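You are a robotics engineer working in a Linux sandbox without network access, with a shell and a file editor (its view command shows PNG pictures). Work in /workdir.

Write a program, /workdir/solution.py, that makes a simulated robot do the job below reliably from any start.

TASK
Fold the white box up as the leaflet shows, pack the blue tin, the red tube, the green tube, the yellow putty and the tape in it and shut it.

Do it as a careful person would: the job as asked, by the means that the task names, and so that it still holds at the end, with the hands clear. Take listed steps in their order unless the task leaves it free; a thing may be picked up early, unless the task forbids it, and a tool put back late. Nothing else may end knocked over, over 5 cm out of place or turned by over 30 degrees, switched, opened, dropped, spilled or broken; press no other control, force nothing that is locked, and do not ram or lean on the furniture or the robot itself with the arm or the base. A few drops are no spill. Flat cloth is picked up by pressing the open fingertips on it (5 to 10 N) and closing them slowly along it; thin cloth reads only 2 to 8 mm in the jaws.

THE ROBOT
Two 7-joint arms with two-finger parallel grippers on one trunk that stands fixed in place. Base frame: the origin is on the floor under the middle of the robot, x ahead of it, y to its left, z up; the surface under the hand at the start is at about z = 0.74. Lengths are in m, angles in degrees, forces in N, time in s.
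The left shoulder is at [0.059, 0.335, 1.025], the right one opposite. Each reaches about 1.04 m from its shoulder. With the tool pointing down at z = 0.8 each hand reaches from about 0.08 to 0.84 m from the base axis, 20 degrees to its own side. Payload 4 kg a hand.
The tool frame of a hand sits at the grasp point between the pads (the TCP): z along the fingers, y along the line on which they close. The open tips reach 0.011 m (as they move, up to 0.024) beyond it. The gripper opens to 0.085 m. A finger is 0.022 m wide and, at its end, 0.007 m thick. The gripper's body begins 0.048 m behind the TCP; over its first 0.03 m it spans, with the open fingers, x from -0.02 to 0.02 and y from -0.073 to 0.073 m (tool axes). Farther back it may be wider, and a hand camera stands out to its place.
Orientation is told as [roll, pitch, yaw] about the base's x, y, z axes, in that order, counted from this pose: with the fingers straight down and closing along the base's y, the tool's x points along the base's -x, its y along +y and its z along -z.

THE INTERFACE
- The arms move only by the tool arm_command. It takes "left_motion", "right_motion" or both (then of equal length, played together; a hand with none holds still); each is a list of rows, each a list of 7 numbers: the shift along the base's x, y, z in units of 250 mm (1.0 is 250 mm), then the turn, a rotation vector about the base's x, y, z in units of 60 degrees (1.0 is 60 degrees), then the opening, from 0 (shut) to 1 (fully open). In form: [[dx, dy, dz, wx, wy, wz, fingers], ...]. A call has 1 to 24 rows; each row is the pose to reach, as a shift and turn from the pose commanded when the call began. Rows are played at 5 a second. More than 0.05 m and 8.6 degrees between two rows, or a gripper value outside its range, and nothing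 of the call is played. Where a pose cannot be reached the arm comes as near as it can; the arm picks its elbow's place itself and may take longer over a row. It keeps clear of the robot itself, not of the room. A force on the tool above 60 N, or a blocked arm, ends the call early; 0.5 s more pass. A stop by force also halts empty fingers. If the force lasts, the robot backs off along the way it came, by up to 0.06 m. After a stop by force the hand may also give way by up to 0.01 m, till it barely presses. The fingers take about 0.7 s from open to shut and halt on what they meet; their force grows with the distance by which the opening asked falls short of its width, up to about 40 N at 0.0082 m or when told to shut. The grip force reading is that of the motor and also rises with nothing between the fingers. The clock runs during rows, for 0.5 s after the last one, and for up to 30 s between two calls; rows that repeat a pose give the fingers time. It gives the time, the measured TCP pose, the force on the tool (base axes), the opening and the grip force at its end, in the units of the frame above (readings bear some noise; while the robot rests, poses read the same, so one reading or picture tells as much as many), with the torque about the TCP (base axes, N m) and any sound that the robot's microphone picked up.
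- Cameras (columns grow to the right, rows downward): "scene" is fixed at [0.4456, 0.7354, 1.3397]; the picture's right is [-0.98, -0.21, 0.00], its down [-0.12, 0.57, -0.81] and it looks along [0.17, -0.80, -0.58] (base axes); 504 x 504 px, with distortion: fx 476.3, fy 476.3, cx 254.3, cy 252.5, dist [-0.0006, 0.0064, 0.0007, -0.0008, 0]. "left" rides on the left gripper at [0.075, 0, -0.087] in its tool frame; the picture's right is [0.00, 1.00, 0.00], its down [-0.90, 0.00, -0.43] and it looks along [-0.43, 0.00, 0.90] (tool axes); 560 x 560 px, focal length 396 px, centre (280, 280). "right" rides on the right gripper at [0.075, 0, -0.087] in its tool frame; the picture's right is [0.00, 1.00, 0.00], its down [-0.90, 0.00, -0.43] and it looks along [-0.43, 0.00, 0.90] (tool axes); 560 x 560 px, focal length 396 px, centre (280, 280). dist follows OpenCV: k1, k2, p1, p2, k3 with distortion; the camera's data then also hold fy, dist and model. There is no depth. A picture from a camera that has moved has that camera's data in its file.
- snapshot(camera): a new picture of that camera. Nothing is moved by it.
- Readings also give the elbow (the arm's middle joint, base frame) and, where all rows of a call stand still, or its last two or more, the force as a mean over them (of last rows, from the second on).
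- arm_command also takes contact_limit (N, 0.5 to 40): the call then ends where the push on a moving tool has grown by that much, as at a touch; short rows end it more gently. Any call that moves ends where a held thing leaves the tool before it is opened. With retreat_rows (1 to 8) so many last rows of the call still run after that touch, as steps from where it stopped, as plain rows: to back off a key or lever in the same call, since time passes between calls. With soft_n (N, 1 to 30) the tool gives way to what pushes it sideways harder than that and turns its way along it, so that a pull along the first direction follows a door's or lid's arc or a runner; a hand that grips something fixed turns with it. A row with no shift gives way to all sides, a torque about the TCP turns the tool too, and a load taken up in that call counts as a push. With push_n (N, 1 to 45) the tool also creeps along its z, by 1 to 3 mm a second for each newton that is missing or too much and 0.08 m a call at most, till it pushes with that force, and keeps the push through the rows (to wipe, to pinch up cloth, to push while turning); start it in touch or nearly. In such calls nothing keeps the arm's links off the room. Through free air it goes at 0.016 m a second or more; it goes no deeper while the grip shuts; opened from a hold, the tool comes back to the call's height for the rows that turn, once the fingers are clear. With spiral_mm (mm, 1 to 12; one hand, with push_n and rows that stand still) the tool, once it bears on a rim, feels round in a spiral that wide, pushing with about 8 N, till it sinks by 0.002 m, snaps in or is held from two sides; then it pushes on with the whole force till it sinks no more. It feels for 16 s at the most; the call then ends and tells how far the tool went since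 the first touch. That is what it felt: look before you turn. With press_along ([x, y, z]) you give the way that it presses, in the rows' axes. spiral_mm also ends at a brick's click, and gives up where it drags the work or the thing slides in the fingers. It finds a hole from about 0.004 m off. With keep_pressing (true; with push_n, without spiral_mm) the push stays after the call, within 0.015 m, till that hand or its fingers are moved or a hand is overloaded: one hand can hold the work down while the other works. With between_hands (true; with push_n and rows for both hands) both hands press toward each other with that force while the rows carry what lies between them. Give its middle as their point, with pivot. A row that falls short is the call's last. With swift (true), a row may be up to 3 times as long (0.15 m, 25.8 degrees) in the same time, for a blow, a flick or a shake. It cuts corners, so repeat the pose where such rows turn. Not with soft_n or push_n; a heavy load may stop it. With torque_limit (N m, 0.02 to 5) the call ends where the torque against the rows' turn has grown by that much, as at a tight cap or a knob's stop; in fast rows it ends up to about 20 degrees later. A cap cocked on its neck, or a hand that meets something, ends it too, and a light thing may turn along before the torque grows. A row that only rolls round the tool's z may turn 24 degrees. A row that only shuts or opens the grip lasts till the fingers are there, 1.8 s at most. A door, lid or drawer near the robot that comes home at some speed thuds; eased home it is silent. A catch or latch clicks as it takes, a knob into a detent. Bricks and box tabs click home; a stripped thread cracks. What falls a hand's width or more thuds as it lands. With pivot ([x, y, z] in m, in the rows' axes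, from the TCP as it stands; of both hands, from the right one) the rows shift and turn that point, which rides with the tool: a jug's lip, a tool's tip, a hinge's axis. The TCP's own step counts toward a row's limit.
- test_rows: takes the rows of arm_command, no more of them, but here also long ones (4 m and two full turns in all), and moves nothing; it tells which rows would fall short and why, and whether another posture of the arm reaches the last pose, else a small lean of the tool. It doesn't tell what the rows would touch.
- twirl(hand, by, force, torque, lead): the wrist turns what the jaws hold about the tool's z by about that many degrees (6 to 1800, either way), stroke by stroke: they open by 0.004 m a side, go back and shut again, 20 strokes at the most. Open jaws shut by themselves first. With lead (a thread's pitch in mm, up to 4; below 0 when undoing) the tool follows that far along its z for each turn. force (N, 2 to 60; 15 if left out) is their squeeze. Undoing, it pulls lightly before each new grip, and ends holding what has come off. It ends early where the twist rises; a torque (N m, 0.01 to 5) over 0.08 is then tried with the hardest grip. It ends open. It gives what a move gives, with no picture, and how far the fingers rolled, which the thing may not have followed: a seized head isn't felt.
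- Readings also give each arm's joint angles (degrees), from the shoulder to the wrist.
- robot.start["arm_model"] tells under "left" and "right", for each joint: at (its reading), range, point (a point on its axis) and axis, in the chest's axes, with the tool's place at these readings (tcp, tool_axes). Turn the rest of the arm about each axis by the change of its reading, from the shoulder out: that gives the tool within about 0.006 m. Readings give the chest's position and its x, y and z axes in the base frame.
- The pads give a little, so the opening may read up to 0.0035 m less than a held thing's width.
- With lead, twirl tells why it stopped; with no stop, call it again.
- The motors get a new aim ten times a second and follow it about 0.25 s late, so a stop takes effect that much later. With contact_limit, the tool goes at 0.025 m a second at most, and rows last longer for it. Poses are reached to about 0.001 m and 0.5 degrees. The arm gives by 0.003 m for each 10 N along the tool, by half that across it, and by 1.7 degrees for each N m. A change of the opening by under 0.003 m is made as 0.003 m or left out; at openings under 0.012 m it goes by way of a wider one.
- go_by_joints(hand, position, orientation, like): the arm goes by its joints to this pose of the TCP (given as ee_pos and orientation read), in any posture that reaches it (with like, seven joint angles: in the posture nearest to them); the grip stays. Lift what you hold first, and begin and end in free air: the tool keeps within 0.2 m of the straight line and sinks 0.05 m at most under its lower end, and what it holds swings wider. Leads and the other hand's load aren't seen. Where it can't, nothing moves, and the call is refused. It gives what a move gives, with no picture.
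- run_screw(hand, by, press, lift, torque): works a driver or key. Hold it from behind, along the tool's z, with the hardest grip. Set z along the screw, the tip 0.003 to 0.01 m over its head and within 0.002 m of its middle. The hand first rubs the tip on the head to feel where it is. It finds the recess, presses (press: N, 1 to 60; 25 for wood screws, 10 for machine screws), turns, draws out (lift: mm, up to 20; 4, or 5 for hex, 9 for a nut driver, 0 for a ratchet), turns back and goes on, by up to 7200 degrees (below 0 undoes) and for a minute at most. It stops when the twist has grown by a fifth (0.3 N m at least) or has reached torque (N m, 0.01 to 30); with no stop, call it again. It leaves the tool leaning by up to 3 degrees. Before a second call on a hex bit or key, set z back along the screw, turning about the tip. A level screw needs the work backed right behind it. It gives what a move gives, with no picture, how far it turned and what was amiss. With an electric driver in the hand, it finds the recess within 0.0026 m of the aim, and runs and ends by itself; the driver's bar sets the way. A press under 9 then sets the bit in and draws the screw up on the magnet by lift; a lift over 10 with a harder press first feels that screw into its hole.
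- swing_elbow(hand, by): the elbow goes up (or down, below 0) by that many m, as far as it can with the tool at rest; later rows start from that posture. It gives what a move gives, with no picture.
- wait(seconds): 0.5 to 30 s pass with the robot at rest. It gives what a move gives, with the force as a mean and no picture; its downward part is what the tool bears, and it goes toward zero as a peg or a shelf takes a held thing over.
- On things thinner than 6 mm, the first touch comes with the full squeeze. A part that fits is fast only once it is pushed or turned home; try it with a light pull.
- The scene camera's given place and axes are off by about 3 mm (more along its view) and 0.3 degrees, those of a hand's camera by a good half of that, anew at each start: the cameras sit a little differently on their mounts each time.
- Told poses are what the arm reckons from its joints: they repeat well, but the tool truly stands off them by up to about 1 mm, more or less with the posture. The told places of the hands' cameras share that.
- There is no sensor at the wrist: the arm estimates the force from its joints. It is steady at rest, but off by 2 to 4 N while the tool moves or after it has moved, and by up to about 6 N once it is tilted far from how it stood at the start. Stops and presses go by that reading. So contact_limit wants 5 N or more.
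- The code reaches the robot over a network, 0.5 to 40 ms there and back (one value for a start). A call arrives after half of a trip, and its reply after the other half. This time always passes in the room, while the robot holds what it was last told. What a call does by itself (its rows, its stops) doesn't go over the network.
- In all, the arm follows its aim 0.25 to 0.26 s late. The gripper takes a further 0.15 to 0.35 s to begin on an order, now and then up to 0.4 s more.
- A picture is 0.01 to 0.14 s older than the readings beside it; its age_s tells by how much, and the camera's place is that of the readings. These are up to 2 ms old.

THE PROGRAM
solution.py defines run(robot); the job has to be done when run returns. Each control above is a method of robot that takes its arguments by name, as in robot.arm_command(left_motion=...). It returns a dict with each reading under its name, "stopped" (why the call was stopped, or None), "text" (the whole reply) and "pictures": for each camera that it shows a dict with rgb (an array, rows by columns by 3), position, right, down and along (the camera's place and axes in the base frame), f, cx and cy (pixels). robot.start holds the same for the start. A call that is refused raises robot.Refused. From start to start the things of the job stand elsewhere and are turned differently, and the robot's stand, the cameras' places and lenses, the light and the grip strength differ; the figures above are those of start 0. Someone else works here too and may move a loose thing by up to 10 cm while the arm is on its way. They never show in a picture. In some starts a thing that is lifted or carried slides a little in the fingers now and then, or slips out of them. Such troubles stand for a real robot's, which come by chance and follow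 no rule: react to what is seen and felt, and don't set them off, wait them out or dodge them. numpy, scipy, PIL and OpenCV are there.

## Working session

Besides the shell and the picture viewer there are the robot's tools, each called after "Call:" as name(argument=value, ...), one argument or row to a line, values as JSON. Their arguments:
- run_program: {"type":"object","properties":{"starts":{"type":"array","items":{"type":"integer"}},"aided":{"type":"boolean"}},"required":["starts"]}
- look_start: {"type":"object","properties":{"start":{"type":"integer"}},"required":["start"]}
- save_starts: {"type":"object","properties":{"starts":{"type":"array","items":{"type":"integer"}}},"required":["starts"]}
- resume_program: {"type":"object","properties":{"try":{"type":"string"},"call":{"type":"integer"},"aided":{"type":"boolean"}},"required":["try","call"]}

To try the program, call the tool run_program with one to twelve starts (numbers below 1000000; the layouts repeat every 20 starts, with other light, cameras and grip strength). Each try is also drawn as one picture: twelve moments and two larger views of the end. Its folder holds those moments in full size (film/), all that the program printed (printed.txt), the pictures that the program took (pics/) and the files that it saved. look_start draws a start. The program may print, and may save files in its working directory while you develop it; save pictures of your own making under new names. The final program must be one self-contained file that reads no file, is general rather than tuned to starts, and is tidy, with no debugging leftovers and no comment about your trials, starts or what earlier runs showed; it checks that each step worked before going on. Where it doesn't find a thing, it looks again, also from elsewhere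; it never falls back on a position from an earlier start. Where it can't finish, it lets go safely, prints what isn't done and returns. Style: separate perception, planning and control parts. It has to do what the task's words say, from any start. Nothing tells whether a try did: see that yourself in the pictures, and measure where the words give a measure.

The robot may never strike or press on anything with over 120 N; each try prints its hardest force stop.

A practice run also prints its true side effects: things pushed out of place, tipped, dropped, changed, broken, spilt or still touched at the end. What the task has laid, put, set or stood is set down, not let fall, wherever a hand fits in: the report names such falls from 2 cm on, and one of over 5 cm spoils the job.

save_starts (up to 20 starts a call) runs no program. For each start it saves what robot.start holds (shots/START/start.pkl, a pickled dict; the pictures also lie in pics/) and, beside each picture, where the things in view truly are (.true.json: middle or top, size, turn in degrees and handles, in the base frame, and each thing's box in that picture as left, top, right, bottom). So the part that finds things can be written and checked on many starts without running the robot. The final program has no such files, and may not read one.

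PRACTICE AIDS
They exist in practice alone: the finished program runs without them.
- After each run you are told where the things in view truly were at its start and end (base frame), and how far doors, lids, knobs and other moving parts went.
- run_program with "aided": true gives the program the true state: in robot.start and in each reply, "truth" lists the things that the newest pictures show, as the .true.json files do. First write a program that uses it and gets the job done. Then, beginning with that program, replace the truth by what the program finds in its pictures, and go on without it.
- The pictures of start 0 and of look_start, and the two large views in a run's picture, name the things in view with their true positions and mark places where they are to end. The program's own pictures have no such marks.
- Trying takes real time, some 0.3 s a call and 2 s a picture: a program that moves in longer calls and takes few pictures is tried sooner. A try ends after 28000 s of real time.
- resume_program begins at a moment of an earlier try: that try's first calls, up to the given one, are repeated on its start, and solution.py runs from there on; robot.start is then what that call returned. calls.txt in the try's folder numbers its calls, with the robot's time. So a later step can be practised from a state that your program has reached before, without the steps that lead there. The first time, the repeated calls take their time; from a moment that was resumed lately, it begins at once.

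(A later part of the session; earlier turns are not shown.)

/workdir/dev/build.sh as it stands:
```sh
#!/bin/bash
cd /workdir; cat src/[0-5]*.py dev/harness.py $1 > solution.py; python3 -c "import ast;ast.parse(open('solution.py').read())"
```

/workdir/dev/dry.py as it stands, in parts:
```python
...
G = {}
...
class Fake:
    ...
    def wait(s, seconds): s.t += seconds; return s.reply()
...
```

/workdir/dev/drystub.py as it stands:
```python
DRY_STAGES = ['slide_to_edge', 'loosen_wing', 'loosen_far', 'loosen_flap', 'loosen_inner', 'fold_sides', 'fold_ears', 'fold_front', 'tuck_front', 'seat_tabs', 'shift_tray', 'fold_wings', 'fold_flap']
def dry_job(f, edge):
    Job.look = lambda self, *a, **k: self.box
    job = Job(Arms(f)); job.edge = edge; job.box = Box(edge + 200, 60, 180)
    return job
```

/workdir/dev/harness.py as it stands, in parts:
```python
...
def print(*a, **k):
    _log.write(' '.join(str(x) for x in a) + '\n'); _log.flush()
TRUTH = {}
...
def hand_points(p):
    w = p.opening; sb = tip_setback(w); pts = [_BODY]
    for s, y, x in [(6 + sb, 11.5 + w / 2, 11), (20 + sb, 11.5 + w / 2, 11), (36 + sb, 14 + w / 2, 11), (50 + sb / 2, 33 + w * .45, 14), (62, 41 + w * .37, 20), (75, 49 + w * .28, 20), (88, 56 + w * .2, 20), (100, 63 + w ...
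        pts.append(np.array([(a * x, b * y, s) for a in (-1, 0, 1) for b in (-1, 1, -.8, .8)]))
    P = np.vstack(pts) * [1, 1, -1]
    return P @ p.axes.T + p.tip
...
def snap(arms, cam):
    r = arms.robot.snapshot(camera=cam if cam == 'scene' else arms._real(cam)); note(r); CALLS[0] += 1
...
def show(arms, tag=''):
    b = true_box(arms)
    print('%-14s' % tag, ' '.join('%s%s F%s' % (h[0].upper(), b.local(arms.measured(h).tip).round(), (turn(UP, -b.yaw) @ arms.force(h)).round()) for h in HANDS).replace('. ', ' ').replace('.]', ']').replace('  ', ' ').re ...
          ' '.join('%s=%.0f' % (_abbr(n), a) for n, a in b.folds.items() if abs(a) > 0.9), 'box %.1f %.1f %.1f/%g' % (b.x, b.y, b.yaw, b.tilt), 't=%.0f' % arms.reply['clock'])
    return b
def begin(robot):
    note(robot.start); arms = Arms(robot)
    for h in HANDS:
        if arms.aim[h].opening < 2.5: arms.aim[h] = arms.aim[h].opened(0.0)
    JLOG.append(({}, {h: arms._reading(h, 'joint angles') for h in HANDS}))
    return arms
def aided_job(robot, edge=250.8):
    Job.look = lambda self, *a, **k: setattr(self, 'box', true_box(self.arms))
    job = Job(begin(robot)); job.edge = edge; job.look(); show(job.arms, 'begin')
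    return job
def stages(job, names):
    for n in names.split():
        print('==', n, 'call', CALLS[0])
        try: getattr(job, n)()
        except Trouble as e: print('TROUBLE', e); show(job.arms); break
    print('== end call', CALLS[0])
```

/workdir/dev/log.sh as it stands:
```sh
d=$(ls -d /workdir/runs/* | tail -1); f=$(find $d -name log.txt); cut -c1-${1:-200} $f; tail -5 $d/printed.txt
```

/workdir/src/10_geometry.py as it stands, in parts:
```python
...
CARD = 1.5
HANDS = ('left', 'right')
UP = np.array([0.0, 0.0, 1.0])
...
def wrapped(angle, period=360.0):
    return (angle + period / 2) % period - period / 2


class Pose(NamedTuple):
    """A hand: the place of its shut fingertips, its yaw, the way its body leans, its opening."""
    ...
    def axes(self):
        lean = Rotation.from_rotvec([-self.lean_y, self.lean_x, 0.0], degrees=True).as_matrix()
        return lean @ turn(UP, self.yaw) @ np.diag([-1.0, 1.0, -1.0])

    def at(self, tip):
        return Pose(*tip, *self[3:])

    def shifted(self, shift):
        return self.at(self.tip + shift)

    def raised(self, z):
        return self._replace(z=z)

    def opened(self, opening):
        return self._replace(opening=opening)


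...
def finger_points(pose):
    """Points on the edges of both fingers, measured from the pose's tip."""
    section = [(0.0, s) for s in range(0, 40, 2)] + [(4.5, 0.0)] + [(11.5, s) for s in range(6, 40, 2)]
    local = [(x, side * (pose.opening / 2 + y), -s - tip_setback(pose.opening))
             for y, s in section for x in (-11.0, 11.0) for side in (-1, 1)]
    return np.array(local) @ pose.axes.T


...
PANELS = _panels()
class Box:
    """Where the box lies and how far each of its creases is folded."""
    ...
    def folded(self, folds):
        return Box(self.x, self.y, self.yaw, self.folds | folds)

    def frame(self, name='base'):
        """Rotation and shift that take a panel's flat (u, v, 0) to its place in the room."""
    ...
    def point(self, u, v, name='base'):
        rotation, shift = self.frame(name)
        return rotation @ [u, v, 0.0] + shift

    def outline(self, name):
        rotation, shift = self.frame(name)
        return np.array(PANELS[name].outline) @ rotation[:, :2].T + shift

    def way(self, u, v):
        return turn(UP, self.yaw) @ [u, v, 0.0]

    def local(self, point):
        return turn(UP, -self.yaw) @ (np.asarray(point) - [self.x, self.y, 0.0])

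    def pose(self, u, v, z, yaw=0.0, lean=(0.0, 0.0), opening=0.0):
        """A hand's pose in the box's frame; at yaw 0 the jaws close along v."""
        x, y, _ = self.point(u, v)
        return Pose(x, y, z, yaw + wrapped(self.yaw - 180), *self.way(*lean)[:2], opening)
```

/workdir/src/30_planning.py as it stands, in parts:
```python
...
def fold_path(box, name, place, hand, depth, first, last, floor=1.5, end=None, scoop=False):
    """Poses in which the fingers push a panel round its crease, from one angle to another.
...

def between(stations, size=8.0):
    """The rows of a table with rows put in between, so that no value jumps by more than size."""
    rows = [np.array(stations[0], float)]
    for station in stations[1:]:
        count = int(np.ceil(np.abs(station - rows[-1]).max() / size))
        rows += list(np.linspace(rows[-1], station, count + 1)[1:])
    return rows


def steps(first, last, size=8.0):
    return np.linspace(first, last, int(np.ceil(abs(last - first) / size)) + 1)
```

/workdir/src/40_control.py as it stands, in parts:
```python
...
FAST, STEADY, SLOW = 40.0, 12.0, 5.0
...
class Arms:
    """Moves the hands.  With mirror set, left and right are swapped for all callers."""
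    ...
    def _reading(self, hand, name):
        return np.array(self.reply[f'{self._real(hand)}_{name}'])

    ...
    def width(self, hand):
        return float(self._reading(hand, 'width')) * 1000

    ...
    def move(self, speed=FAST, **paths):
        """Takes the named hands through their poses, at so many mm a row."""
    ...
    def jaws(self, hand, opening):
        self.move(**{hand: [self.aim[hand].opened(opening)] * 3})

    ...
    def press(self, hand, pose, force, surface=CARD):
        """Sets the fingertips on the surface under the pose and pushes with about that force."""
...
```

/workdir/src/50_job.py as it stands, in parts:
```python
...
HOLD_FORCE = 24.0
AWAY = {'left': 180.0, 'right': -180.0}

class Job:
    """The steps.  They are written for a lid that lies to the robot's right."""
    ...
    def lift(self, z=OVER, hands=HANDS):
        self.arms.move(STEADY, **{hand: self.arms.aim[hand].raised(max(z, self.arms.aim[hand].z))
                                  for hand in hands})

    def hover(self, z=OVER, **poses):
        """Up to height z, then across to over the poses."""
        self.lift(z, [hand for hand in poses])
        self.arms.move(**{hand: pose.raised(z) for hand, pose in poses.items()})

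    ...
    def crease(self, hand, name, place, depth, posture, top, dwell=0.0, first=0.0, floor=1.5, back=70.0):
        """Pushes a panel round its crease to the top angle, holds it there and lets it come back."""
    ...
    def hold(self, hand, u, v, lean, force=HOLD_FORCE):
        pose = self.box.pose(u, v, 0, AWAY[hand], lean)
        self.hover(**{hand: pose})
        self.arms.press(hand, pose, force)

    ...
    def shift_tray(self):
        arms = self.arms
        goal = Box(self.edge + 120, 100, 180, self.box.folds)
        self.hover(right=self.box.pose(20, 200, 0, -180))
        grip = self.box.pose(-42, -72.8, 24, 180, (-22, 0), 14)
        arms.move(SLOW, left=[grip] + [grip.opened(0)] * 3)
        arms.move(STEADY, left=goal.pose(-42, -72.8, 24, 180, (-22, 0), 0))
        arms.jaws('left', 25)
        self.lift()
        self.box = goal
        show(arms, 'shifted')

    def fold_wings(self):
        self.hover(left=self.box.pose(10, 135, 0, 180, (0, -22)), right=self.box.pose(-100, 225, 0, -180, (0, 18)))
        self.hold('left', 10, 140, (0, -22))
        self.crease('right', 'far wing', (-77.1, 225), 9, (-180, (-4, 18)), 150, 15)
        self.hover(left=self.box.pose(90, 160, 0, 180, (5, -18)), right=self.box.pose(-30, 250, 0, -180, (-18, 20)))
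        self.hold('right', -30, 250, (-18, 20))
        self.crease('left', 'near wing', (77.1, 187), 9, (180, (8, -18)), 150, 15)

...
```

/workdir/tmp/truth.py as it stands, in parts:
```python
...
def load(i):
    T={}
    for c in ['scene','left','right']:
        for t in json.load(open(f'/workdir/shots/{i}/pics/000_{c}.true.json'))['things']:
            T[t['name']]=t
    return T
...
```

```bash
cd /workdir && python3 - <<'E'
s=open('src/30_planning.py').read()
i=s.index('def between')
s=s[:i]+'''def against(box, name, u, v, hand):
    """The hand's pose with its fingers against the panel's outer face, their tips over (u, v)."""
    rotation, _ = box.frame(name)
    along, inward = rotation @ [*PANELS[name].outward, 0.0], rotation @ UP
    spot = box.point(u, v, name)
    points = finger_points(hand)
    on_panel = points @ along <= ((box.outline(name) - spot) @ along).max()
    return hand.at(spot - inward * ((points[on_panel] @ inward).max() + CARD / 2))


def flap_grip(box, back, lean, opening, depth=22.0):
    """Jaws on the flap, with the back wall at that angle and the flap along the leaning fingers."""
    box = box.folded({'back wall': back, 'flap': 90 - lean - back})
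    return box.pose(0, 0, 0, -180, (0, lean), opening).at(box.point(0, 307 - depth, 'flap'))


'''+s[i:]
open('src/30_planning.py','w').write(s)
s=open('src/50_job.py').read()
s+='''
    def fold_back(self):
        box, arms = self.box, self.arms
        stations = [(0, 28), (30, 0), (60, -22), (88, -32)]
        path = [flap_grip(box, back, lean, 0) for back, lean in between(stations, 5)]
        start = path[0].opened(26)
        self.hover(left=box.pose(0, 15, 0, 180, (0, -22)), right=start.shifted(box.way(0, 25)))
        self.hold('left', 0, 15, (0, -22))
        arms.move(STEADY, right=[start.shifted(-start.axes[:, 2] * 35), start] + [path[0]] * 4)
        show(arms, 'grip %.1f' % arms.width('right'))
        arms.move(STEADY, right=path + path[-1:])
        show(arms, 'back'); snap(arms, 'scene')
        arms.wait(5)
        end = flap_grip(box, 48, -10, 0)
        arms.move(STEADY, right=path[:len(path) * 2 // 3:-1] + [end] + [end.opened(30)] * 3)
        show(arms, 'open')
        arms.move(STEADY, right=end.opened(30).shifted(-end.axes[:, 2] * 45))
        self.lift()
        show(arms, 'rest')

    def shut_lid(self):
        box, arms = self.box, self.arms

        def on_lid(back, lid, reach, lean):
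            hand = box.pose(0, 0, 0, -180, (0, lean))
            return against(box.folded({'back wall': back, 'lid': lid}), 'lid', -10, 124.3 + reach, hand)

        def on_flap(lid, flap, reach):
            hand = box.pose(0, 0, 0, 90, (0, -25))
            return against(box.folded({'back wall': 88, 'lid': lid, 'flap': flap}), 'flap', 0, 266.6 + reach, hand)

        grip = box.pose(-56, -72.8, 24, 180, (-32, 0), 26)
        start = on_lid(35, 0, 115, 35)
        self.hover(230, left=grip.shifted(box.way(-20, 0)), right=start)
        arms.move(STEADY, left=[grip.shifted(-grip.axes[:, 2] * 45), grip] + [grip.opened(0)] * 3,
                  right=start)
        show(arms, 'grip %.1f' % arms.width('left'))
        stations = [(35, 0, 115, 35), (90, 0, 115, 25), (90, 15, 100, 28), (90, 32, 60, 28), (90, 45, 60, 28), (90, 56, 60, 28)]
        for k in range(len(stations) - 1):
            arms.move(STEADY, right=[on_lid(*row) for row in between(stations[k:k + 2], 5)])
            show(arms, 'lid %d %d' % stations[k + 1][:2])
        snap(arms, 'scene')
        arms.jaws('left', 22)
        away = grip.opened(22).shifted(-grip.axes[:, 2] * 42)
        arms.move(STEADY, left=[away, away.shifted(box.way(0, -75))])
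        show(arms, 'let go')
        arms.move(STEADY, right=[on_lid(88, lid, 60, 28) for lid in steps(58, 71, 4)])
        start = on_flap(70, 40, 30)
        start = start.shifted(box.way(0, -15))
        self.hover(start.z, left=start.shifted(box.way(0, -20)))
        show(arms, 'ready'); snap(arms, 'scene')
        arms.move(SLOW, left=[start] + [on_flap(70, flap, 30) for flap in steps(45, 106)])
        show(arms, 'flap'); snap(arms, 'scene')
        for lid, reach in ((74, 28), (78, 22), (80, 18)):
            arms.move(SLOW, left=[on_flap(lid, 104, reach)] * 2, right=[on_lid(88, lid + 1, 60, 28)] * 2)
            show(arms, 'in %d' % lid)
        snap(arms, 'scene')
        arms.move(SLOW, left=arms.aim['left'].shifted(box.way(0, -35) + UP * 5))
        show(arms, 'flap free')
        for lid in (86, 92, 96, 100):
            arms.move(SLOW, right=[on_lid(88, lid, 60, 28)] * 2)
            show(arms, 'shut %d' % lid)
        self.lift(120)
        show(arms, 'rest')
        arms.wait(20)
        show(arms, 'rest')
'''
open('src/50_job.py','w').write(s)
E
sed -i "s/'fold_flap'\]/'fold_flap', 'fold_back', 'shut_lid']/" dev/drystub.py; python3 dev/dry.py 238,425 | tail -2
cat >> dev/harness.py <<'E'
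def panel_points(box, names=None, d=5.0):
    out = []
    for n in names or PANELS:
        o = np.array(PANELS[n].outline, np.float32); lo, hi = o.min(0), o.max(0)
        g = [(x, y) for x in np.linspace(lo[0], hi[0], int((hi[0] - lo[0]) / d) + 2) for y in np.linspace(lo[1], hi[1], int((hi[1] - lo[1]) / d) + 2) if cv2.pointPolygonTest(o, (float(x), float(y)), True) > -0.1]
        R, s = box.frame(n); out.append(np.array(g) @ R[:, :2].T + s)
    return np.vstack(out)
def body_gap(pose, box, names=None):
    P = hand_points(pose); P = P[(pose.tip - P) @ pose.axes[:, 2] > 42]
    return cKDTree(panel_points(box, names)).query(P)[0].min()
E
cat > tmp/s1.py <<'E'
import sys; sys.path.insert(0,'/workdir/dev')
from dry import *
globals().update({k:G[k] for k in 'Box hand_gap body_gap against PANELS'.split()})
f={n:90 for n in PANELS if n not in('base','lid','back wall')}; f['flap']=50
b=Box(360,100,180,f)
L=b.pose(-56,-72.8,24,180,(-32,0),7)
for back,lid,reach,lean in [(48,0,115,33),(70,0,115,30),(90,0,115,25),(90,15,100,28),(90,24,80,28),(90,32,60,28),(90,45,60,28),(90,56,60,28),(88,70,60,28),(88,90,60,28)]:
    bb=b.folded({'back wall':back,'lid':lid})
    R=against(bb,'lid',-10,124.3+reach,b.pose(0,0,0,-180,(0,lean)))
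    print(back,lid,'L %.0f R %.0f'%(body_gap(L,bb,['lid','flap','far wing']),body_gap(R,bb)), b.local(R.tip).round())
E
python3 tmp/s1.py
```

```text
fold_back        err 0/17 mast 165/250 arms -20/21 hands 6/19 j4 135/98 j6 102/116 j7 68/40 xmax 190/190 low 46/46 sing 2/30
shut_lid         err 0/101 mast 213/269 arms 138/124 hands 37/37 j4 133/97 j6 103/117 j7 67/90 xmax 316/310 low 56/55 sing 20/39
48 0 L 122 R 4 [-10. 197. 111.]
70 0 L 83 R 13 [-10. 142. 151.]
90 0 L 46 R 25 [-10.  84. 164.]
90 15 L 27 R 23 [-10.  55. 147.]
90 24 L 17 R 23 [-10.  46. 124.]
90 32 L 10 R 30 [-10.  47. 102.]
90 45 L 1 R 40 [-10.  35.  93.]
90 56 L 3 R 48 [-10.  27.  84.]
88 70 L 2 R 48 [-10.  22.  73.]
88 90 L 14 R 33 [-10.  18.  54.]
```

```bash
cd /workdir && python3 - <<'E'
import json,glob
from PIL import Image
d=json.load(open(sorted(glob.glob('shots/9/pics/*scene*.true.json'))[0]))
L=d if isinstance(d,list) else d.get('things',d)
for t in L:
    if not t['name'].startswith('white box ') or t['name']=='white box inside': print(t)
# crops of items from hand cams
W=Image.new('RGB',(1500,900)); k=0; seen={}
for s in range(20):
    for f in glob.glob(f'shots/{s}/pics/*.true.json'):
        if 'scene' in f: continue
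        d=json.load(open(f)); L=d if isinstance(d,list) else d.get('things',d)
        for t in L:
            n=t['name']
            if n in ('blue tin','red tube','green tube','yellow putty','tape'):
                b=t['box']
                if min(b[:2])>5 and max(b[2:])<555 and seen.get(n,0)<3:
                    c=((b[0]+b[2])/2,(b[1]+b[3])/2); im=Image.open(f.replace('.true.json','.png')).crop((c[0]-70,c[1]-70,c[0]+70,c[1]+70)).resize((300,300),Image.LANCZOS)
                    W.paste(im,(('blue tin','red tube','green tube','yellow putty','tape').index(n)*300,seen.get(n,0)*300)); seen[n]=seen.get(n,0)+1
W.save('tmp/m.png'); print(seen)
E
```

```text
{'name': 'white box', 'centre': [0.435, 0.039, 0.741], 'size': [0.162, 0.151, 0.002], 'yaw': -179.0, 'tilt': 0, 'foot_top_z': [0.74, 0.742], 'box': [200, 264, 308, 328]}
{'name': 'blue tin', 'centre': [0.528, 0.34, 0.749], 'size': [0.074, 0.05, 0.018], 'yaw': 142.0, 'tilt': 0, 'foot_top_z': [0.74, 0.758], 'box': [112, 391, 172, 450]}
{'name': 'white box inside', 'top': [0.435, 0.037, 0.742], 'size': [0.136, 0.116], 'yaw': -179.0}
{'name': 'red tube', 'centre': [0.368, 0.287, 0.748], 'size': [0.088, 0.028, 0.02], 'yaw': 13.0, 'tilt': 10, 'foot_top_z': [0.733, 0.763], 'box': [235, 401, 300, 420]}
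{'name': 'green tube', 'centre': [0.438, -0.324, 0.748], 'size': [0.088, 0.028, 0.02], 'yaw': 13.0, 'tilt': 10, 'foot_top_z': [0.733, 0.763], 'box': [270, 190, 308, 199]}
{'name': 'yellow putty', 'centre': [0.602, -0.139, 0.748], 'size': [0.044, 0.032, 0.017], 'yaw': 39.0, 'tilt': 0, 'foot_top_z': [0.74, 0.757], 'box': [184, 219, 209, 237]}
{'name': 'tape', 'centre': [0.603, -0.275, 0.749], 'size': [0.046, 0.046, 0.018], 'yaw': 103.0, 'tilt': 0, 'foot_top_z': [0.74, 0.758], 'box': [204, 189, 224, 205]}Traceback (most recent call last):
  File "<stdin>", line 16, in <module>
KeyError: 'box'
```

View /workdir/tmp/m.png

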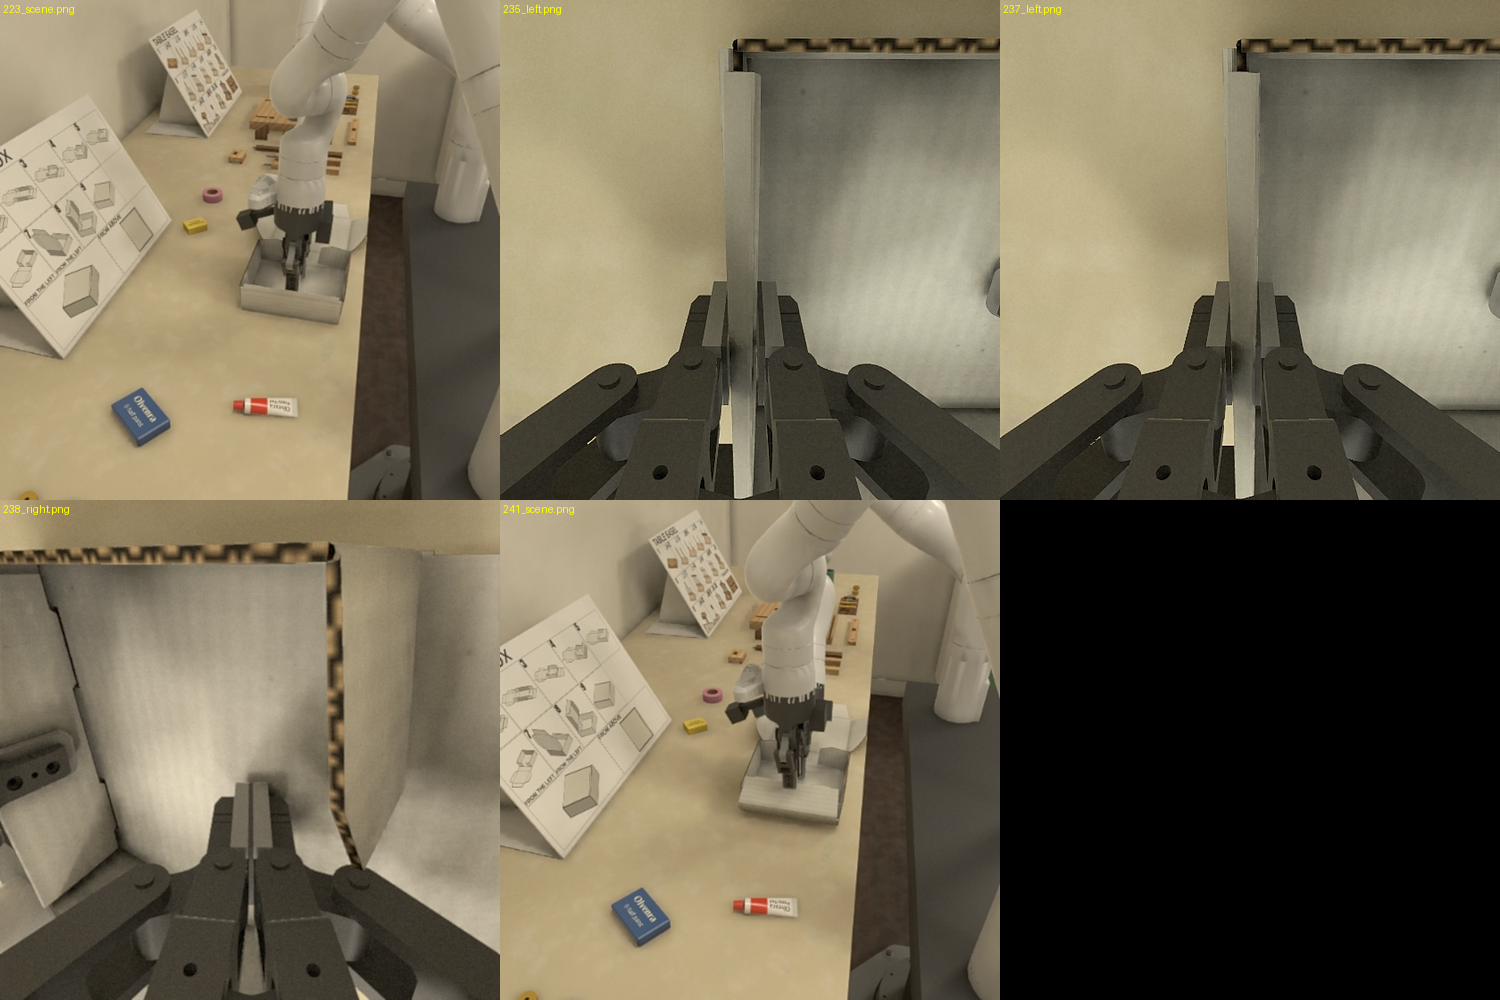

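```bash
cd /workdir && python3 - <<'E'
s=open('src/30_planning.py').read()
i=s.index('def flap_grip'); j=s.index('def between')
s=s[:i]+s[j:]
open('src/30_planning.py','w').write(s)
s=open('src/50_job.py').read()
s=s.replace("Box(self.edge + 120, 100, 180","Box(self.edge + 120, 155, 180")
i=s.index('    def fold_wings')
s=s[:i]+'''    def scoop(self, hand, name, end, depth, top, back, dwell=0.0):
        """Pushes a low edge up and round with the pad of the leaning hand's outer finger."""
        box, arms = self.box, self.arms
        outward = PANELS[name].outward
        posture = box.pose(0, 0, 0, AWAY[hand], (0, 33 * outward[1]), 44)
        path = fold_path(box, name, PANELS[name].hinge, posture, depth, 0, top, end=end, scoop=True)
        start = path[0].shifted(box.way(*outward) * 12)
        self.hover(**{hand: start})
        arms.move(STEADY, **{hand: [start, start] + path + path[-1:]})
        show(arms, name); snap(arms, 'scene')
        if dwell:
            arms.wait(dwell)
        return path[:int(len(path) * back / top):-1]

    def fold_back(self):
        arms = self.arms
        self.hover(left=self.box.pose(0, 10, 0, 180, (0, -22)), right=self.box.pose(0, 320, 0, -180, (0, 33)))
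        self.hold('left', 0, 10, (0, -22))
        way_back = self.scoop('right', 'back wall', 'flap', 18, 103, 35)
        arms.move(STEADY, right=way_back[::3] + [way_back[-1].shifted(self.box.way(0, 40))])
        self.lift(hands=['left'])
        self.box = self.box.folded({'back wall': 48})
        show(arms, 'rest')

    def fold_lid_flaps(self):
        box, arms = self.box, self.arms
        hold = box.pose(0, 140, 0, 180, (-3, -22))
        path = [hold.at(box.folded({'back wall': back}).point(0, 140, 'lid') + UP * 6) for back in steps(75, 0)]
        self.hover(left=path[0])
        arms.move(STEADY, left=path)
        arms.press('left', hold, HOLD_FORCE)
        show(arms, 'pressed'); snap(arms, 'scene')
        self.box = box.folded({'back wall': 0})
        self.crease('right', 'near wing', (77.1, 225), 9, (-180, (6, 15)), 148, 15)
        self.crease('right', 'far wing', (-77.1, 225), 9, (-180, (-4, 18)), 143, 15)
        arms.move(STEADY, right=self.scoop('right', 'flap', 'flap', 10, 105, 35))
        self.hover(right=box.pose(0, 340, 0, -180, (0, 20)))
        arms.move(STEADY, left=path[::-1])
        self.box = box
        show(arms, 'rest')

    def pack(self):
        arms, box = self.arms, self.box
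        for name, (u, v, z) in SLOTS.items():
            x, y, yaw = self.find(name)
            width = WIDTHS[name]
            hand = 'left' if y > 0 else 'right'
            other = HANDS[1 - HANDS.index(hand)]
            self.hover(230, **{other: Pose(self.edge + 130, {'left': 400, 'right': -250}[other], 0, AWAY[other])})
            grip = Pose(x, y, 4, AWAY[hand] + wrapped(yaw, 180), opening=width + 26)
            self.hover(230, **{hand: grip})
            arms.move(**{hand: [grip.raised(70)] * 2}); snap(arms, hand)
            arms.move(STEADY, **{hand: [grip] + [grip.opened(width - 12)] * 3})
            print(name, 'width', arms.width(hand), arms._reading(hand, 'grasp_force'))
            arms.carrying = True
            place = box.pose(u, v, z + 4, AWAY[hand], opening=width - 12)
            self.lift(50, [hand]); snap(arms, hand)
            arms.move(**{hand: [arms.aim[hand].raised(230), place.raised(230), place.raised(70)]})
            arms.move(STEADY, **{hand: [place.shifted(UP * 6), place, place]})
            arms.carrying = False
            show(arms, name)
            arms.jaws(hand, width + 5)
            self.lift(hands=[hand]); snap(arms, hand)

    def shut_lid(self):
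        box, arms = self.box, self.arms

        def on_lid(back, lid, reach, lean):
            hand = box.pose(0, 0, 0, -180, (0, lean))
            return against(box.folded({'back wall': back, 'lid': lid}), 'lid', 0, 124.3 + reach, hand)

        def on_flap(lid, flap, reach):
            hand = box.pose(0, 0, 0, 270, (0, -22))
            return against(box.folded({'back wall': 88, 'lid': lid, 'flap': flap}), 'flap', 0, 266.6 + reach, hand)

        stop = against(box, 'front wall', 0, -105, box.pose(0, 0, 0, 270, (0, -35)))
        start = on_lid(35, 0, 128, 35)
        self.hover(230, left=stop.shifted(box.way(0, -20)), right=start)
        arms.move(left=stop.shifted(box.way(0, -20)), right=start)
        arms.move(STEADY, left=stop)
        show(arms, 'stop')
        stations = [(35, 0, 128, 35), (90, 0, 105, 32), (90, 15, 90, 30), (90, 32, 70, 28), (90, 45, 60, 28), (90, 58, 60, 28)]
        for k in range(len(stations) - 1):
            arms.move(STEADY, right=[on_lid(*row) for row in between(stations[k:k + 2], 5)])
            show(arms, 'lid %d %d' % stations[k + 1][:2])
        snap(arms, 'scene')
        start = on_flap(70, 40, 30).shifted(box.way(0, -15))
        away = stop.shifted(box.way(0, -45))
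        arms.move(STEADY, left=[away, away.raised(start.z)])
        arms.move(STEADY, right=[on_lid(88, lid, 60, 28) for lid in steps(60, 72, 4)])
        show(arms, 'ready'); snap(arms, 'left')
        arms.move(SLOW, left=[start] + [on_flap(70, flap, 30) for flap in steps(45, 108)])
        show(arms, 'flap'); snap(arms, 'left')
        for lid, reach in ((74, 28), (78, 26), (80, 22)):
            arms.move(SLOW, left=[on_flap(lid, 106, reach)] * 2, right=[on_lid(88, lid + 2, 60, 28)] * 2)
            show(arms, 'in %d' % lid)
        snap(arms, 'left')
        arms.move(SLOW, left=arms.aim['left'].shifted(box.way(0, -35) + UP * 5))
        show(arms, 'flap free')
        for lid in (86, 92, 96, 100):
            arms.move(SLOW, right=[on_lid(88, lid, 60, 28)] * 2)
            show(arms, 'shut %d' % lid)
        self.lift(120)
        show(arms, 'rest')
        arms.wait(20)
        show(arms, 'rest'); snap(arms, 'left')
'''
s=s.replace("AWAY = {","""SLOTS = {'blue tin': (28, -19, CARD), 'red tube': (24, 36, CARD), 'green tube': (24, -19, CARD + 18),
         'yellow putty': (-47, 34, CARD), 'tape': (-44, -21, CARD)}
WIDTHS = {'blue tin': 50, 'red tube': 28, 'green tube': 28, 'yellow putty': 32, 'tape': 46}
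AWAY = {""")
open('src/50_job.py','w').write(s)
s=open('dev/harness.py').read()
s=s.replace("    job = Job(begin(robot))","    Job.find = lambda self, n: (TRUTH[n]['centre'][0] * 1000, TRUTH[n]['centre'][1] * 1000, 0 if n == 'tape' else TRUTH[n]['yaw'])\n    job = Job(begin(robot))")
open('dev/harness.py','w').write(s)
E
cat > dev/drystub.py <<'E'
DRY_STAGES = 'slide_to_edge loosen_wing loosen_far loosen_flap loosen_inner fold_sides fold_ears fold_front tuck_front seat_tabs shift_tray fold_back fold_lid_flaps pack shut_lid'.split()
def dry_job(f, edge):
    Job.look = lambda self, *a, **k: self.box
    Job.find = lambda self, n: (edge + 150, {'b': 340, 'r': 290}.get(n[0], -300), 20)
    job = Job(Arms(f)); job.edge = edge; job.box = Box(edge + 200, 60, 180)
    return job
E
python3 dev/dry.py 238,425 | tail -5; python3 -c "
import pickle;s=pickle.load(open('shots/9/start.pkl','rb'));print([j['range'] for j in s['arm_model']['left']['joints']] if 'joints' in s['arm_model']['left'] else s['arm_model']['left'].keys())"
```

```text
shift_tray       err 0/0 mast 48/220 arms 110/75 hands 24/24 j4 133/102 j6 65/92 j7 66/67 xmax 263/263 low 74/74 sing 26/35
fold_back        err 0/0 mast 262/292 arms 58/58 hands 25/25 j4 135/100 j6 65/92 j7 79/28 xmax 245/245 low 46/46 sing 3/31
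fold_lid_flaps   err 26/0 mast 255/293 arms 166/166 hands 47/47 j4 145/123 j6 78/70 j7 119/23 xmax 329/329 low 46/46 sing 2/8
pack             err 0/47 mast 286/212 arms 112/112 hands 95/98 j4 131/98 j6 105/117 j7 128/71 xmax 228/228 low 76/76 sing 19/40
shut_lid         err 0/45 mast 286/201 arms 127/136 hands 62/62 j4 132/98 j6 100/116 j7 99/74 xmax 196/190 low 55/55 sing 25/44
dict_keys(['at', 'range', 'point', 'axis', 'slides', 'tcp', 'tool_axes'])
```

```bash
cd /workdir && sed -i "s/(77.1, 225), 9, (-180, (6, 15))/(77.1, 210), 9, (-180, (4, 9))/; s/hold = box.pose(0, 140, 0, 180, (-3, -22))/hold = box.pose(0, 138, 0, 180, (-3, -24))/" src/50_job.py && python3 dev/dry.py 238,250 | tail -4; cat > dev/e2.py <<'E'
def run(robot):
    job = aided_job(robot)
    stages(job, 'shift_tray look fold_back look fold_lid_flaps look pack look shut_lid')
    snap(job.arms, 'scene')
E
dev/build.sh dev/e2.py; sed -n 205,210p runs/030_start9/calls.txt
```

```text
fold_back        err 0/0 mast 262/271 arms 58/58 hands 25/25 j4 135/132 j6 65/66 j7 79/71 xmax 245/245 low 46/46 sing 3/5
fold_lid_flaps   err 0/0 mast 220/228 arms 150/150 hands 37/37 j4 141/140 j6 46/47 j7 70/61 xmax 329/329 low 42/42 sing 0/0
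pack             err 0/0 mast 235/238 arms 112/112 hands 95/95 j4 131/129 j6 87/88 j7 73/71 xmax 228/228 low 76/76 sing 18/20
shut_lid         err 0/0 mast 252/253 arms 127/127 hands 62/62 j4 132/130 j6 87/88 j7 62/63 xmax 196/196 low 55/55 sing 13/14
205 439.6 s arm_command
206 440.9 s arm_command
207 442.0 s arm_command
208 442.7 s arm_command
209 444.6 s arm_command
210 447.1 s arm_command
```

Call:
resume_program(
  try="030_start9",
  call=207,
  aided=true,
)

```text
start 9: the program ran to its end; ended at 750 s after 148 calls; force stops 0; side effects: none; picture: runs/031_start9/film.png
truly, at the start (base frame, m): white box middle [0.435, 0.039, 0.741], turned -179.0 degrees; blue tin middle [0.528, 0.34, 0.749], turned 142.0 degrees; white box inside top [0.435, 0.037, 0.742], turned -179.0 degrees; red tube middle [0.368, 0.287, 0.748], turned 13.0 degrees; green tube middle [0.438, -0.324, 0.748], turned 13.0 degrees; yellow putty middle [0.602, -0.139, 0.748], turned 39.0 degrees; tape middle [0.603, -0.275, 0.749], turned 103.0 degrees; white box left lid wing middle [0.535, -0.158, 0.741], turned to 0.0 degrees (shut 90.0, open 0.0); white box lid middle [0.439, -0.157, 0.741], turned to 0.0 degrees (shut 90.0, open 0.0); white box lid flap middle [0.441, -0.248, 0.741], turned to 0.0 degrees (shut 90.0, open 0.0); white box left back ear middle [0.542, -0.059, 0.741], turned to 0.0 degrees (shut 90.0, open 0.0); white box inner wall middle [0.432, 0.192, 0.741], turned to -0.0 degrees (shut 90.0, open 0.0); white box back wall middle [0.437, -0.061, 0.741], turned to -0.0 degrees (shut 90.0, open 0.0); white box left front ear middle [0.539, 0.142, 0.741], turned to -0.0 degrees (shut 90.0, open 0.0); white box wall top middle [0.433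, 0.166, 0.741], turned to -0.0 degrees (shut 90.0, open 0.0); white box front wall middle [0.433, 0.139, 0.741], turned to -0.0 degrees (shut 90.0, open 0.0)
truly, at the end (base frame, m): white box middle [0.372, 0.156, 0.741], turned -180.0 degrees; blue tin middle [0.344, 0.175, 0.751], turned -180.0 degrees; white box inside top [0.372, 0.154, 0.742], turned -180.0 degrees; red tube middle [0.348, 0.116, 0.75], turned -2.0 degrees; green tube middle [0.348, 0.175, 0.768], turned 0.0 degrees; yellow putty middle [0.419, 0.12, 0.751], turned 2.0 degrees; tape middle [0.416, 0.176, 0.751], turned 105.0 degrees; white box wall top middle [0.372, 0.229, 0.79], turned to 88.0 degrees (shut 90.0, open 0.0); white box front wall middle [0.372, 0.232, 0.766], turned to 89.4 degrees (shut 90.0, open 0.0); white box inner wall middle [0.372, 0.225, 0.766], turned to 91.2 degrees (shut 90.0, open 0.0); white box left front ear middle [0.424, 0.229, 0.766], turned to 89.6 degrees (shut 90.0, open 0.0); white box right back ear middle [0.317, 0.08, 0.766], turned to 83.5 degrees (shut 90.0, open 0.0); white box left back ear middle [0.428, 0.08, 0.766], turned to 82.3 degrees (shut 90.0, open 0.0); white box right side middle [0.291, 0.155, 0.766], turned to 89.1 degrees (shut 90.0, open 0.0); white box left side middle [0.454, 0.156, 0.766], turned to 89.1 degrees (shut 90.0, open 0.0); white box back wall middle [0.373, 0.057, 0.75], turned to 20.1 degrees (shut 90.0, open 0.0)
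truly, parts that move: white box left lid wing turns from 90 (shut) to 0 (open) degrees: 0 at the start, 0 to 27.7 on the way, 27.7 at the end; white box lid turns from 90 (shut) to 0 (open) degrees: 0 at the start, -1.2 to 8.9 on the way, 6 at the end; white box lid flap turns from 90 (shut) to 0 (open) degrees: 0 at the start, 0 to 48.5 on the way, 46.6 at the end; white box left back ear turns from 90 (shut) to 0 (open) degrees: 0 at the start, 0 to 88.9 on the way, 82.3 at the end; white box inner wall turns from 90 (shut) to 0 (open) degrees: -0 at the start, -0 to 122.8 on the way, 91.2 at the end; white box back wall turns from 90 (shut) to 0 (open) degrees: -0 at the start, -3.1 to 79.8 on the way, 20.1 at the end; white box left front ear turns from 90 (shut) to 0 (open) degrees: -0 at the start, -0 to 90 on the way, 89.6 at the end; white box wall top turns from 90 (shut) to 0 (open) degrees: -0 at the start, -0 to 91.6 on the way, 88 at the end
```

```bash
cd /workdir && dev/log.sh 300 | sed 's/FRONT=89 TOP=88 INNER=91 //; s/NS=89 NFE=90 //; s/FS=89 FFE=90 //'
```

```text
begin          L[-43 -74 22] F[-1 -1 1] R[ 52 -69 67] F[-0 1 -2] FRONT=89 TOP=90 INNER=89 NBE=84 FBE=82 box 361.0 17.3 176.4/0 t=442
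== shift_tray call 0
shifted        L[-42 -72 74] F[ 0 0 -1] R[ 42 337 75] F[ 0 -0 -2] FLAP=16 NBE=84 NW=34 FBE=82 FW=22 box 370.5 155.8 180.0/0 t=453
== look call 6
== fold_back call 6
back wall      L[ 0 10 3] F[ 1 0 24] R[ 1 10 218] F[ 2 1 -1] BACK=80 LID=7 FLAP=28 NBE=89 NW=34 FBE=89 FW=22 box 371.0 155.8 180.1/0 t=480
rest           L[ 1 10 75] F[-1 1 -0] R[ 2 271 132] F[ 2 -2 0] BACK=52 LID=7 FLAP=22 NBE=84 NW=34 FBE=84 FW=22 box 371.1 155.6 180.2/0 t=491
== look call 22
== fold_lid_flaps call 22
pressed        L[ -1 127 3] F[ 3 -1 23] R[ 1 259 132] F[ 2 -2 0] BACK=26 LID=6 FLAP=22 NBE=84 NW=34 FBE=83 FW=22 box 371.0 144.0 180.0/32 t=498
near wing      L[ -0 127 3] F[ 3 -1 23] R[ 61 196 30] F[ 2 0 -0] BACK=26 LID=6 FLAP=22 NBE=84 NW=34 FBE=83 FW=22 box 372.0 144.0 180.0/32 t=508
  rest         L[ -0 127 3] F[ 2 -1 23] R[101 194 75] F[ 2 0 -2] BACK=26 LID=6 FLAP=22 NBE=84 NW=34 FBE=83 FW=22 box 372.0 144.0 180.0/32 t=527
far wing       L[ -0 127 3] F[ 2 -1 23] R[-63 210 35] F[0 2 0] BACK=26 LID=6 FLAP=22 NBE=84 NW=34 FBE=83 FW=28 box 372.0 144.0 180.0/31 t=536
  rest         L[ -0 127 3] F[ 2 -0 23] R[-101 209 75] F[-0 -1 -3] BACK=26 LID=6 FLAP=22 NBE=84 NW=34 FBE=83 FW=28 box 372.0 144.0 180.0/31 t=555
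flap           L[ -0 128 3] F[ 2 -2 22] R[ -0 224 58] F[2 1 1] BACK=25 LID=4 FLAP=48 NBE=84 NW=34 FBE=83 FW=28 box 372.0 145.0 180.0/29 t=562
rest           L[ 1 90 69] F[ 0 2 -1] R[ 1 341 76] F[ 1 -0 -1] BACK=24 LID=7 FLAP=48 NBE=84 NW=34 FBE=82 FW=28 box 371.9 155.7 180.3/0 t=570
== look call 48
== pack call 48
blue tin width 50.0 37.7
blue tin       L[ 29 -19 6] F[-2 -0 3] R[ -7 406 230] F[ 0 -1 -1] BACK=24 LID=7 FLAP=48 NBE=84 NW=34 FBE=82 FW=28 box 372.2 155.8 180.2/0 t=593
red tube width 24.8 36.6
red tube       L[24 36 8] F[ 0 -1 9] R[ -7 406 230] F[-1 -0 -2] BACK=24 LID=7 FLAP=48 NBE=84 NW=34 FBE=82 FW=28 box 372.2 155.8 180.2/0 t=614
green tube width 24.0 36.7
green tube     L[ -9 -244 230] F[-0 -0 0] R[ 24 -19 25] F[ 1 -1 1] BACK=24 LID=7 FLAP=48 NBE=84 NW=34 FBE=82 FW=28 box 372.2 155.8 180.2/0 t=639
yellow putty width 32.099999999999994 38.0
yellow putty   L[ -9 -244 230] F[-0 1 0] R[-47 34 6] F[-1 -1 1] BACK=24 LID=7 FLAP=48 NBE=84 NW=34 FBE=82 FW=28 box 372.2 155.8 180.2/0 t=662
tape width 44.3 34.3
tape           L[ -9 -244 230] F[ 0 1 -1] R[-44 -21 6] F[-1 -1 1] BACK=24 LID=7 FLAP=48 NBE=84 NW=34 FBE=82 FW=28 box 372.2 155.8 180.2/0 t=686
== look call 118
== shut_lid call 118
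stop           L[ 0 -86 29] F[-1 -1 1] R[ 1 231 87] F[ 0 1 -0] BACK=24 LID=6 FLAP=47 NBE=84 NW=34 FBE=82 FW=28 box 372.2 155.5 180.2/0 t=698
lid 90 0       L[ 0 -86 29] F[-1 -2 0] R[ -0 83 154] F[ 1 -0 -2] BACK=24 LID=6 FLAP=47 NBE=84 NW=34 FBE=82 FW=28 box 372.2 155.6 180.2/0 t=704
lid 90 15      L[ 0 -86 29] F[-1 -2 0] R[ -0 57 137] F[ 1 -0 -1] BACK=20 LID=6 FLAP=47 NBE=84 NW=34 FBE=82 FW=28 box 372.2 155.7 180.2/0 t=705
lid 90 32      L[ 0 -86 29] F[-1 -2 0] R[ 0 41 110] F[ 1 -1 -1] BACK=20 LID=6 FLAP=47 NBE=84 NW=34 FBE=82 FW=28 box 372.2 155.7 180.2/0 t=706
lid 90 45      L[ 0 -86 29] F[-1 -2 0] R[-0 35 93] F[ 1 -1 -0] BACK=20 LID=6 FLAP=47 NBE=84 NW=34 FBE=82 FW=28 box 372.2 155.7 180.2/0 t=708
lid 90 58      L[ 0 -86 29] F[-1 -2 0] R[-0 25 82] F[ 2 1 -1] BACK=20 LID=6 FLAP=47 NBE=84 NW=34 FBE=82 FW=28 box 372.2 155.7 180.2/0 t=709
ready          L[ 0 -131 93] F[ 1 -0 0] R[-0 22 71] F[2 0 1] BACK=20 LID=6 FLAP=47 NBE=84 NW=34 FBE=82 FW=28 box 372.2 155.7 180.2/0 t=713
flap           L[ -0 -67 73] F[ 1 -0 0] R[-0 22 71] F[2 0 1] BACK=20 LID=6 FLAP=47 NBE=84 NW=34 FBE=82 FW=28 box 372.2 155.7 180.2/0 t=718
in 74          L[ 0 -69 65] F[-0 -1 1] R[ 0 20 67] F[ 3 0 -0] BACK=20 LID=6 FLAP=47 NBE=84 NW=34 FBE=82 FW=28 box 372.2 155.7 180.2/0 t=719
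in 78          L[ 1 -71 57] F[-0 -1 -0] R[-0 19 63] F[ 1 -0 1] BACK=20 LID=6 FLAP=47 NBE=84 NW=34 FBE=82 FW=28 box 372.2 155.7 180.2/0 t=720
in 80          L[ -0 -71 56] F[-0 -1 0] R[-0 19 61] F[ 1 -0 1] BACK=20 LID=6 FLAP=47 NBE=84 NW=34 FBE=82 FW=28 box 372.2 155.7 180.2/0 t=721
flap free      L[ 1 -107 61] F[-0 1 -0] R[-0 19 61] F[ 1 -0 1] BACK=20 LID=6 FLAP=47 NBE=84 NW=34 FBE=82 FW=28 box 372.2 155.7 180.2/0 t=723
shut 86        L[ 1 -106 61] F[-0 1 -0] R[ 0 18 58] F[ 2 0 -0] BACK=20 LID=6 FLAP=47 NBE=84 NW=34 FBE=82 FW=28 box 372.2 155.7 180.2/0 t=724
shut 92        L[ 1 -106 61] F[-0 1 -0] R[-1 18 52] F[ 0 -1 1] BACK=20 LID=6 FLAP=47 NBE=84 NW=34 FBE=82 FW=28 box 372.2 155.7 180.2/0 t=725
shut 96        L[ 1 -106 61] F[-0 1 -0] R[-0 18 48] F[ 0 -1 1] BACK=20 LID=6 FLAP=47 NBE=84 NW=34 FBE=82 FW=28 box 372.2 155.7 180.2/0 t=726
shut 100       L[ 1 -106 61] F[-0 1 -0] R[-0 18 44] F[ 1 -0 0] BACK=20 LID=6 FLAP=47 NBE=84 NW=34 FBE=82 FW=28 box 372.2 155.7 180.2/0 t=727
rest           L[ 1 -106 120] F[-1 1 0] R[ 0 18 120] F[ 0 0 -2] BACK=20 LID=6 FLAP=47 NBE=84 NW=34 FBE=82 FW=28 box 372.2 155.7 180.2/0 t=729
rest           L[ 1 -106 120] F[-1 1 -0] R[ 0 18 120] F[ 0 0 -1] BACK=20 LID=6 FLAP=47 NBE=84 NW=34 FBE=82 FW=28 box 372.2 155.7 180.2/0 t=750
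== end call 144
```

```bash
cd /workdir && python3 - <<'E'
s=open('src/50_job.py').read()
s=s.replace("self.box = box.folded({'back wall': 0})","self.box = box.folded({'back wall': 0, 'lid': 0})")
s=s.replace("start = on_lid(35, 0, 128, 35)","start = on_lid(12, 0, 122, 38)").replace("stations = [(35, 0, 128, 35), (90, 0, 105, 32)","stations = [(12, 0, 122, 38), (50, 0, 120, 35), (90, 0, 105, 32)")
s=s.replace("""        self.hover(230, left=stop.shifted(box.way(0, -20)), right=start)
        arms.move(left=stop.shifted(box.way(0, -20)), right=start)""","""        self.hover(150, left=stop.shifted(box.way(0, -20)), right=start.shifted(box.way(0, 60)))
        arms.move(left=stop.shifted(box.way(0, -20)), right=start.shifted(box.way(0, 60)))""")
s=s.replace("arms.move(STEADY, left=stop)","arms.move(STEADY, left=stop, right=start)")
s=s.replace("230","150")
open('src/50_job.py','w').write(s)
E
python3 dev/dry.py 238,425 | tail -2; cat > dev/e2.py <<'E'
def run(robot):
    job = aided_job(robot)
    stages(job, 'fold_lid_flaps look pack look shut_lid')
    snap(job.arms, 'scene')
E
dev/build.sh dev/e2.py; sed -n 228,231p runs/031_start9/calls.txt;  python3 dev/mont.py last "left|right" ":15" 360; cat dev/mont.py
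```

```text
pack             err 0/24 mast 219/259 arms 126/129 hands 95/97 j4 131/98 j6 74/104 j7 65/51 xmax 228/228 low 76/76 sing 18/39
shut_lid         err 0/22 mast 238/201 arms 127/136 hands 62/62 j4 134/100 j6 74/117 j7 65/74 xmax 197/194 low 36/36 sing 0/44
228 488.7 s arm_command
229 490.7 s arm_command
230 491.5 s arm_command
231 492.6 s arm_command
import sys, glob
from PIL import Image, ImageDraw
run=sorted(glob.glob('/workdir/runs/*'))[-1] if sys.argv[1]=='last' else glob.glob('/workdir/runs/'+sys.argv[1]+'*')[0]
pat=sys.argv[2] if len(sys.argv)>2 else ''
fs=[f for f in sorted(glob.glob(run+'/pics/*.png')) if not f.split('/')[-1].startswith('000') and pat in f.split('/')[-1]]
if len(sys.argv)>3: fs=eval('fs['+sys.argv[3]+']')
n=len(fs); c=min(n,3 if n<=9 else 4); S=int(sys.argv[4]) if len(sys.argv)>4 else (500 if c<=3 else 400)
W=Image.new('RGB',(c*S,((n+c-1)//c)*S))
for i,f in enumerate(fs):
    im=Image.open(f).resize((S,S),Image.LANCZOS).point(lambda v:int(255*(v/255)**0.75)); ImageDraw.Draw(im).text((3,3),f.split('/')[-1],fill=(255,255,0)); W.paste(im,((i%c)*S,(i//c)*S))
W.save('/workdir/tmp/m.png'); print(run,n)Traceback (most recent call last):
  File "/workdir/dev/mont.py", line 8, in <module>
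    W=Image.new('RGB',(c*S,((n+c-1)//c)*S))
                            ~~~~~~~^^~
ZeroDivisionError: integer division or modulo by zero
```

```bash
cd /workdir && python3 dev/mont.py last t.png ":15" 380
```

```text
/workdir/runs/031_start9 15
```

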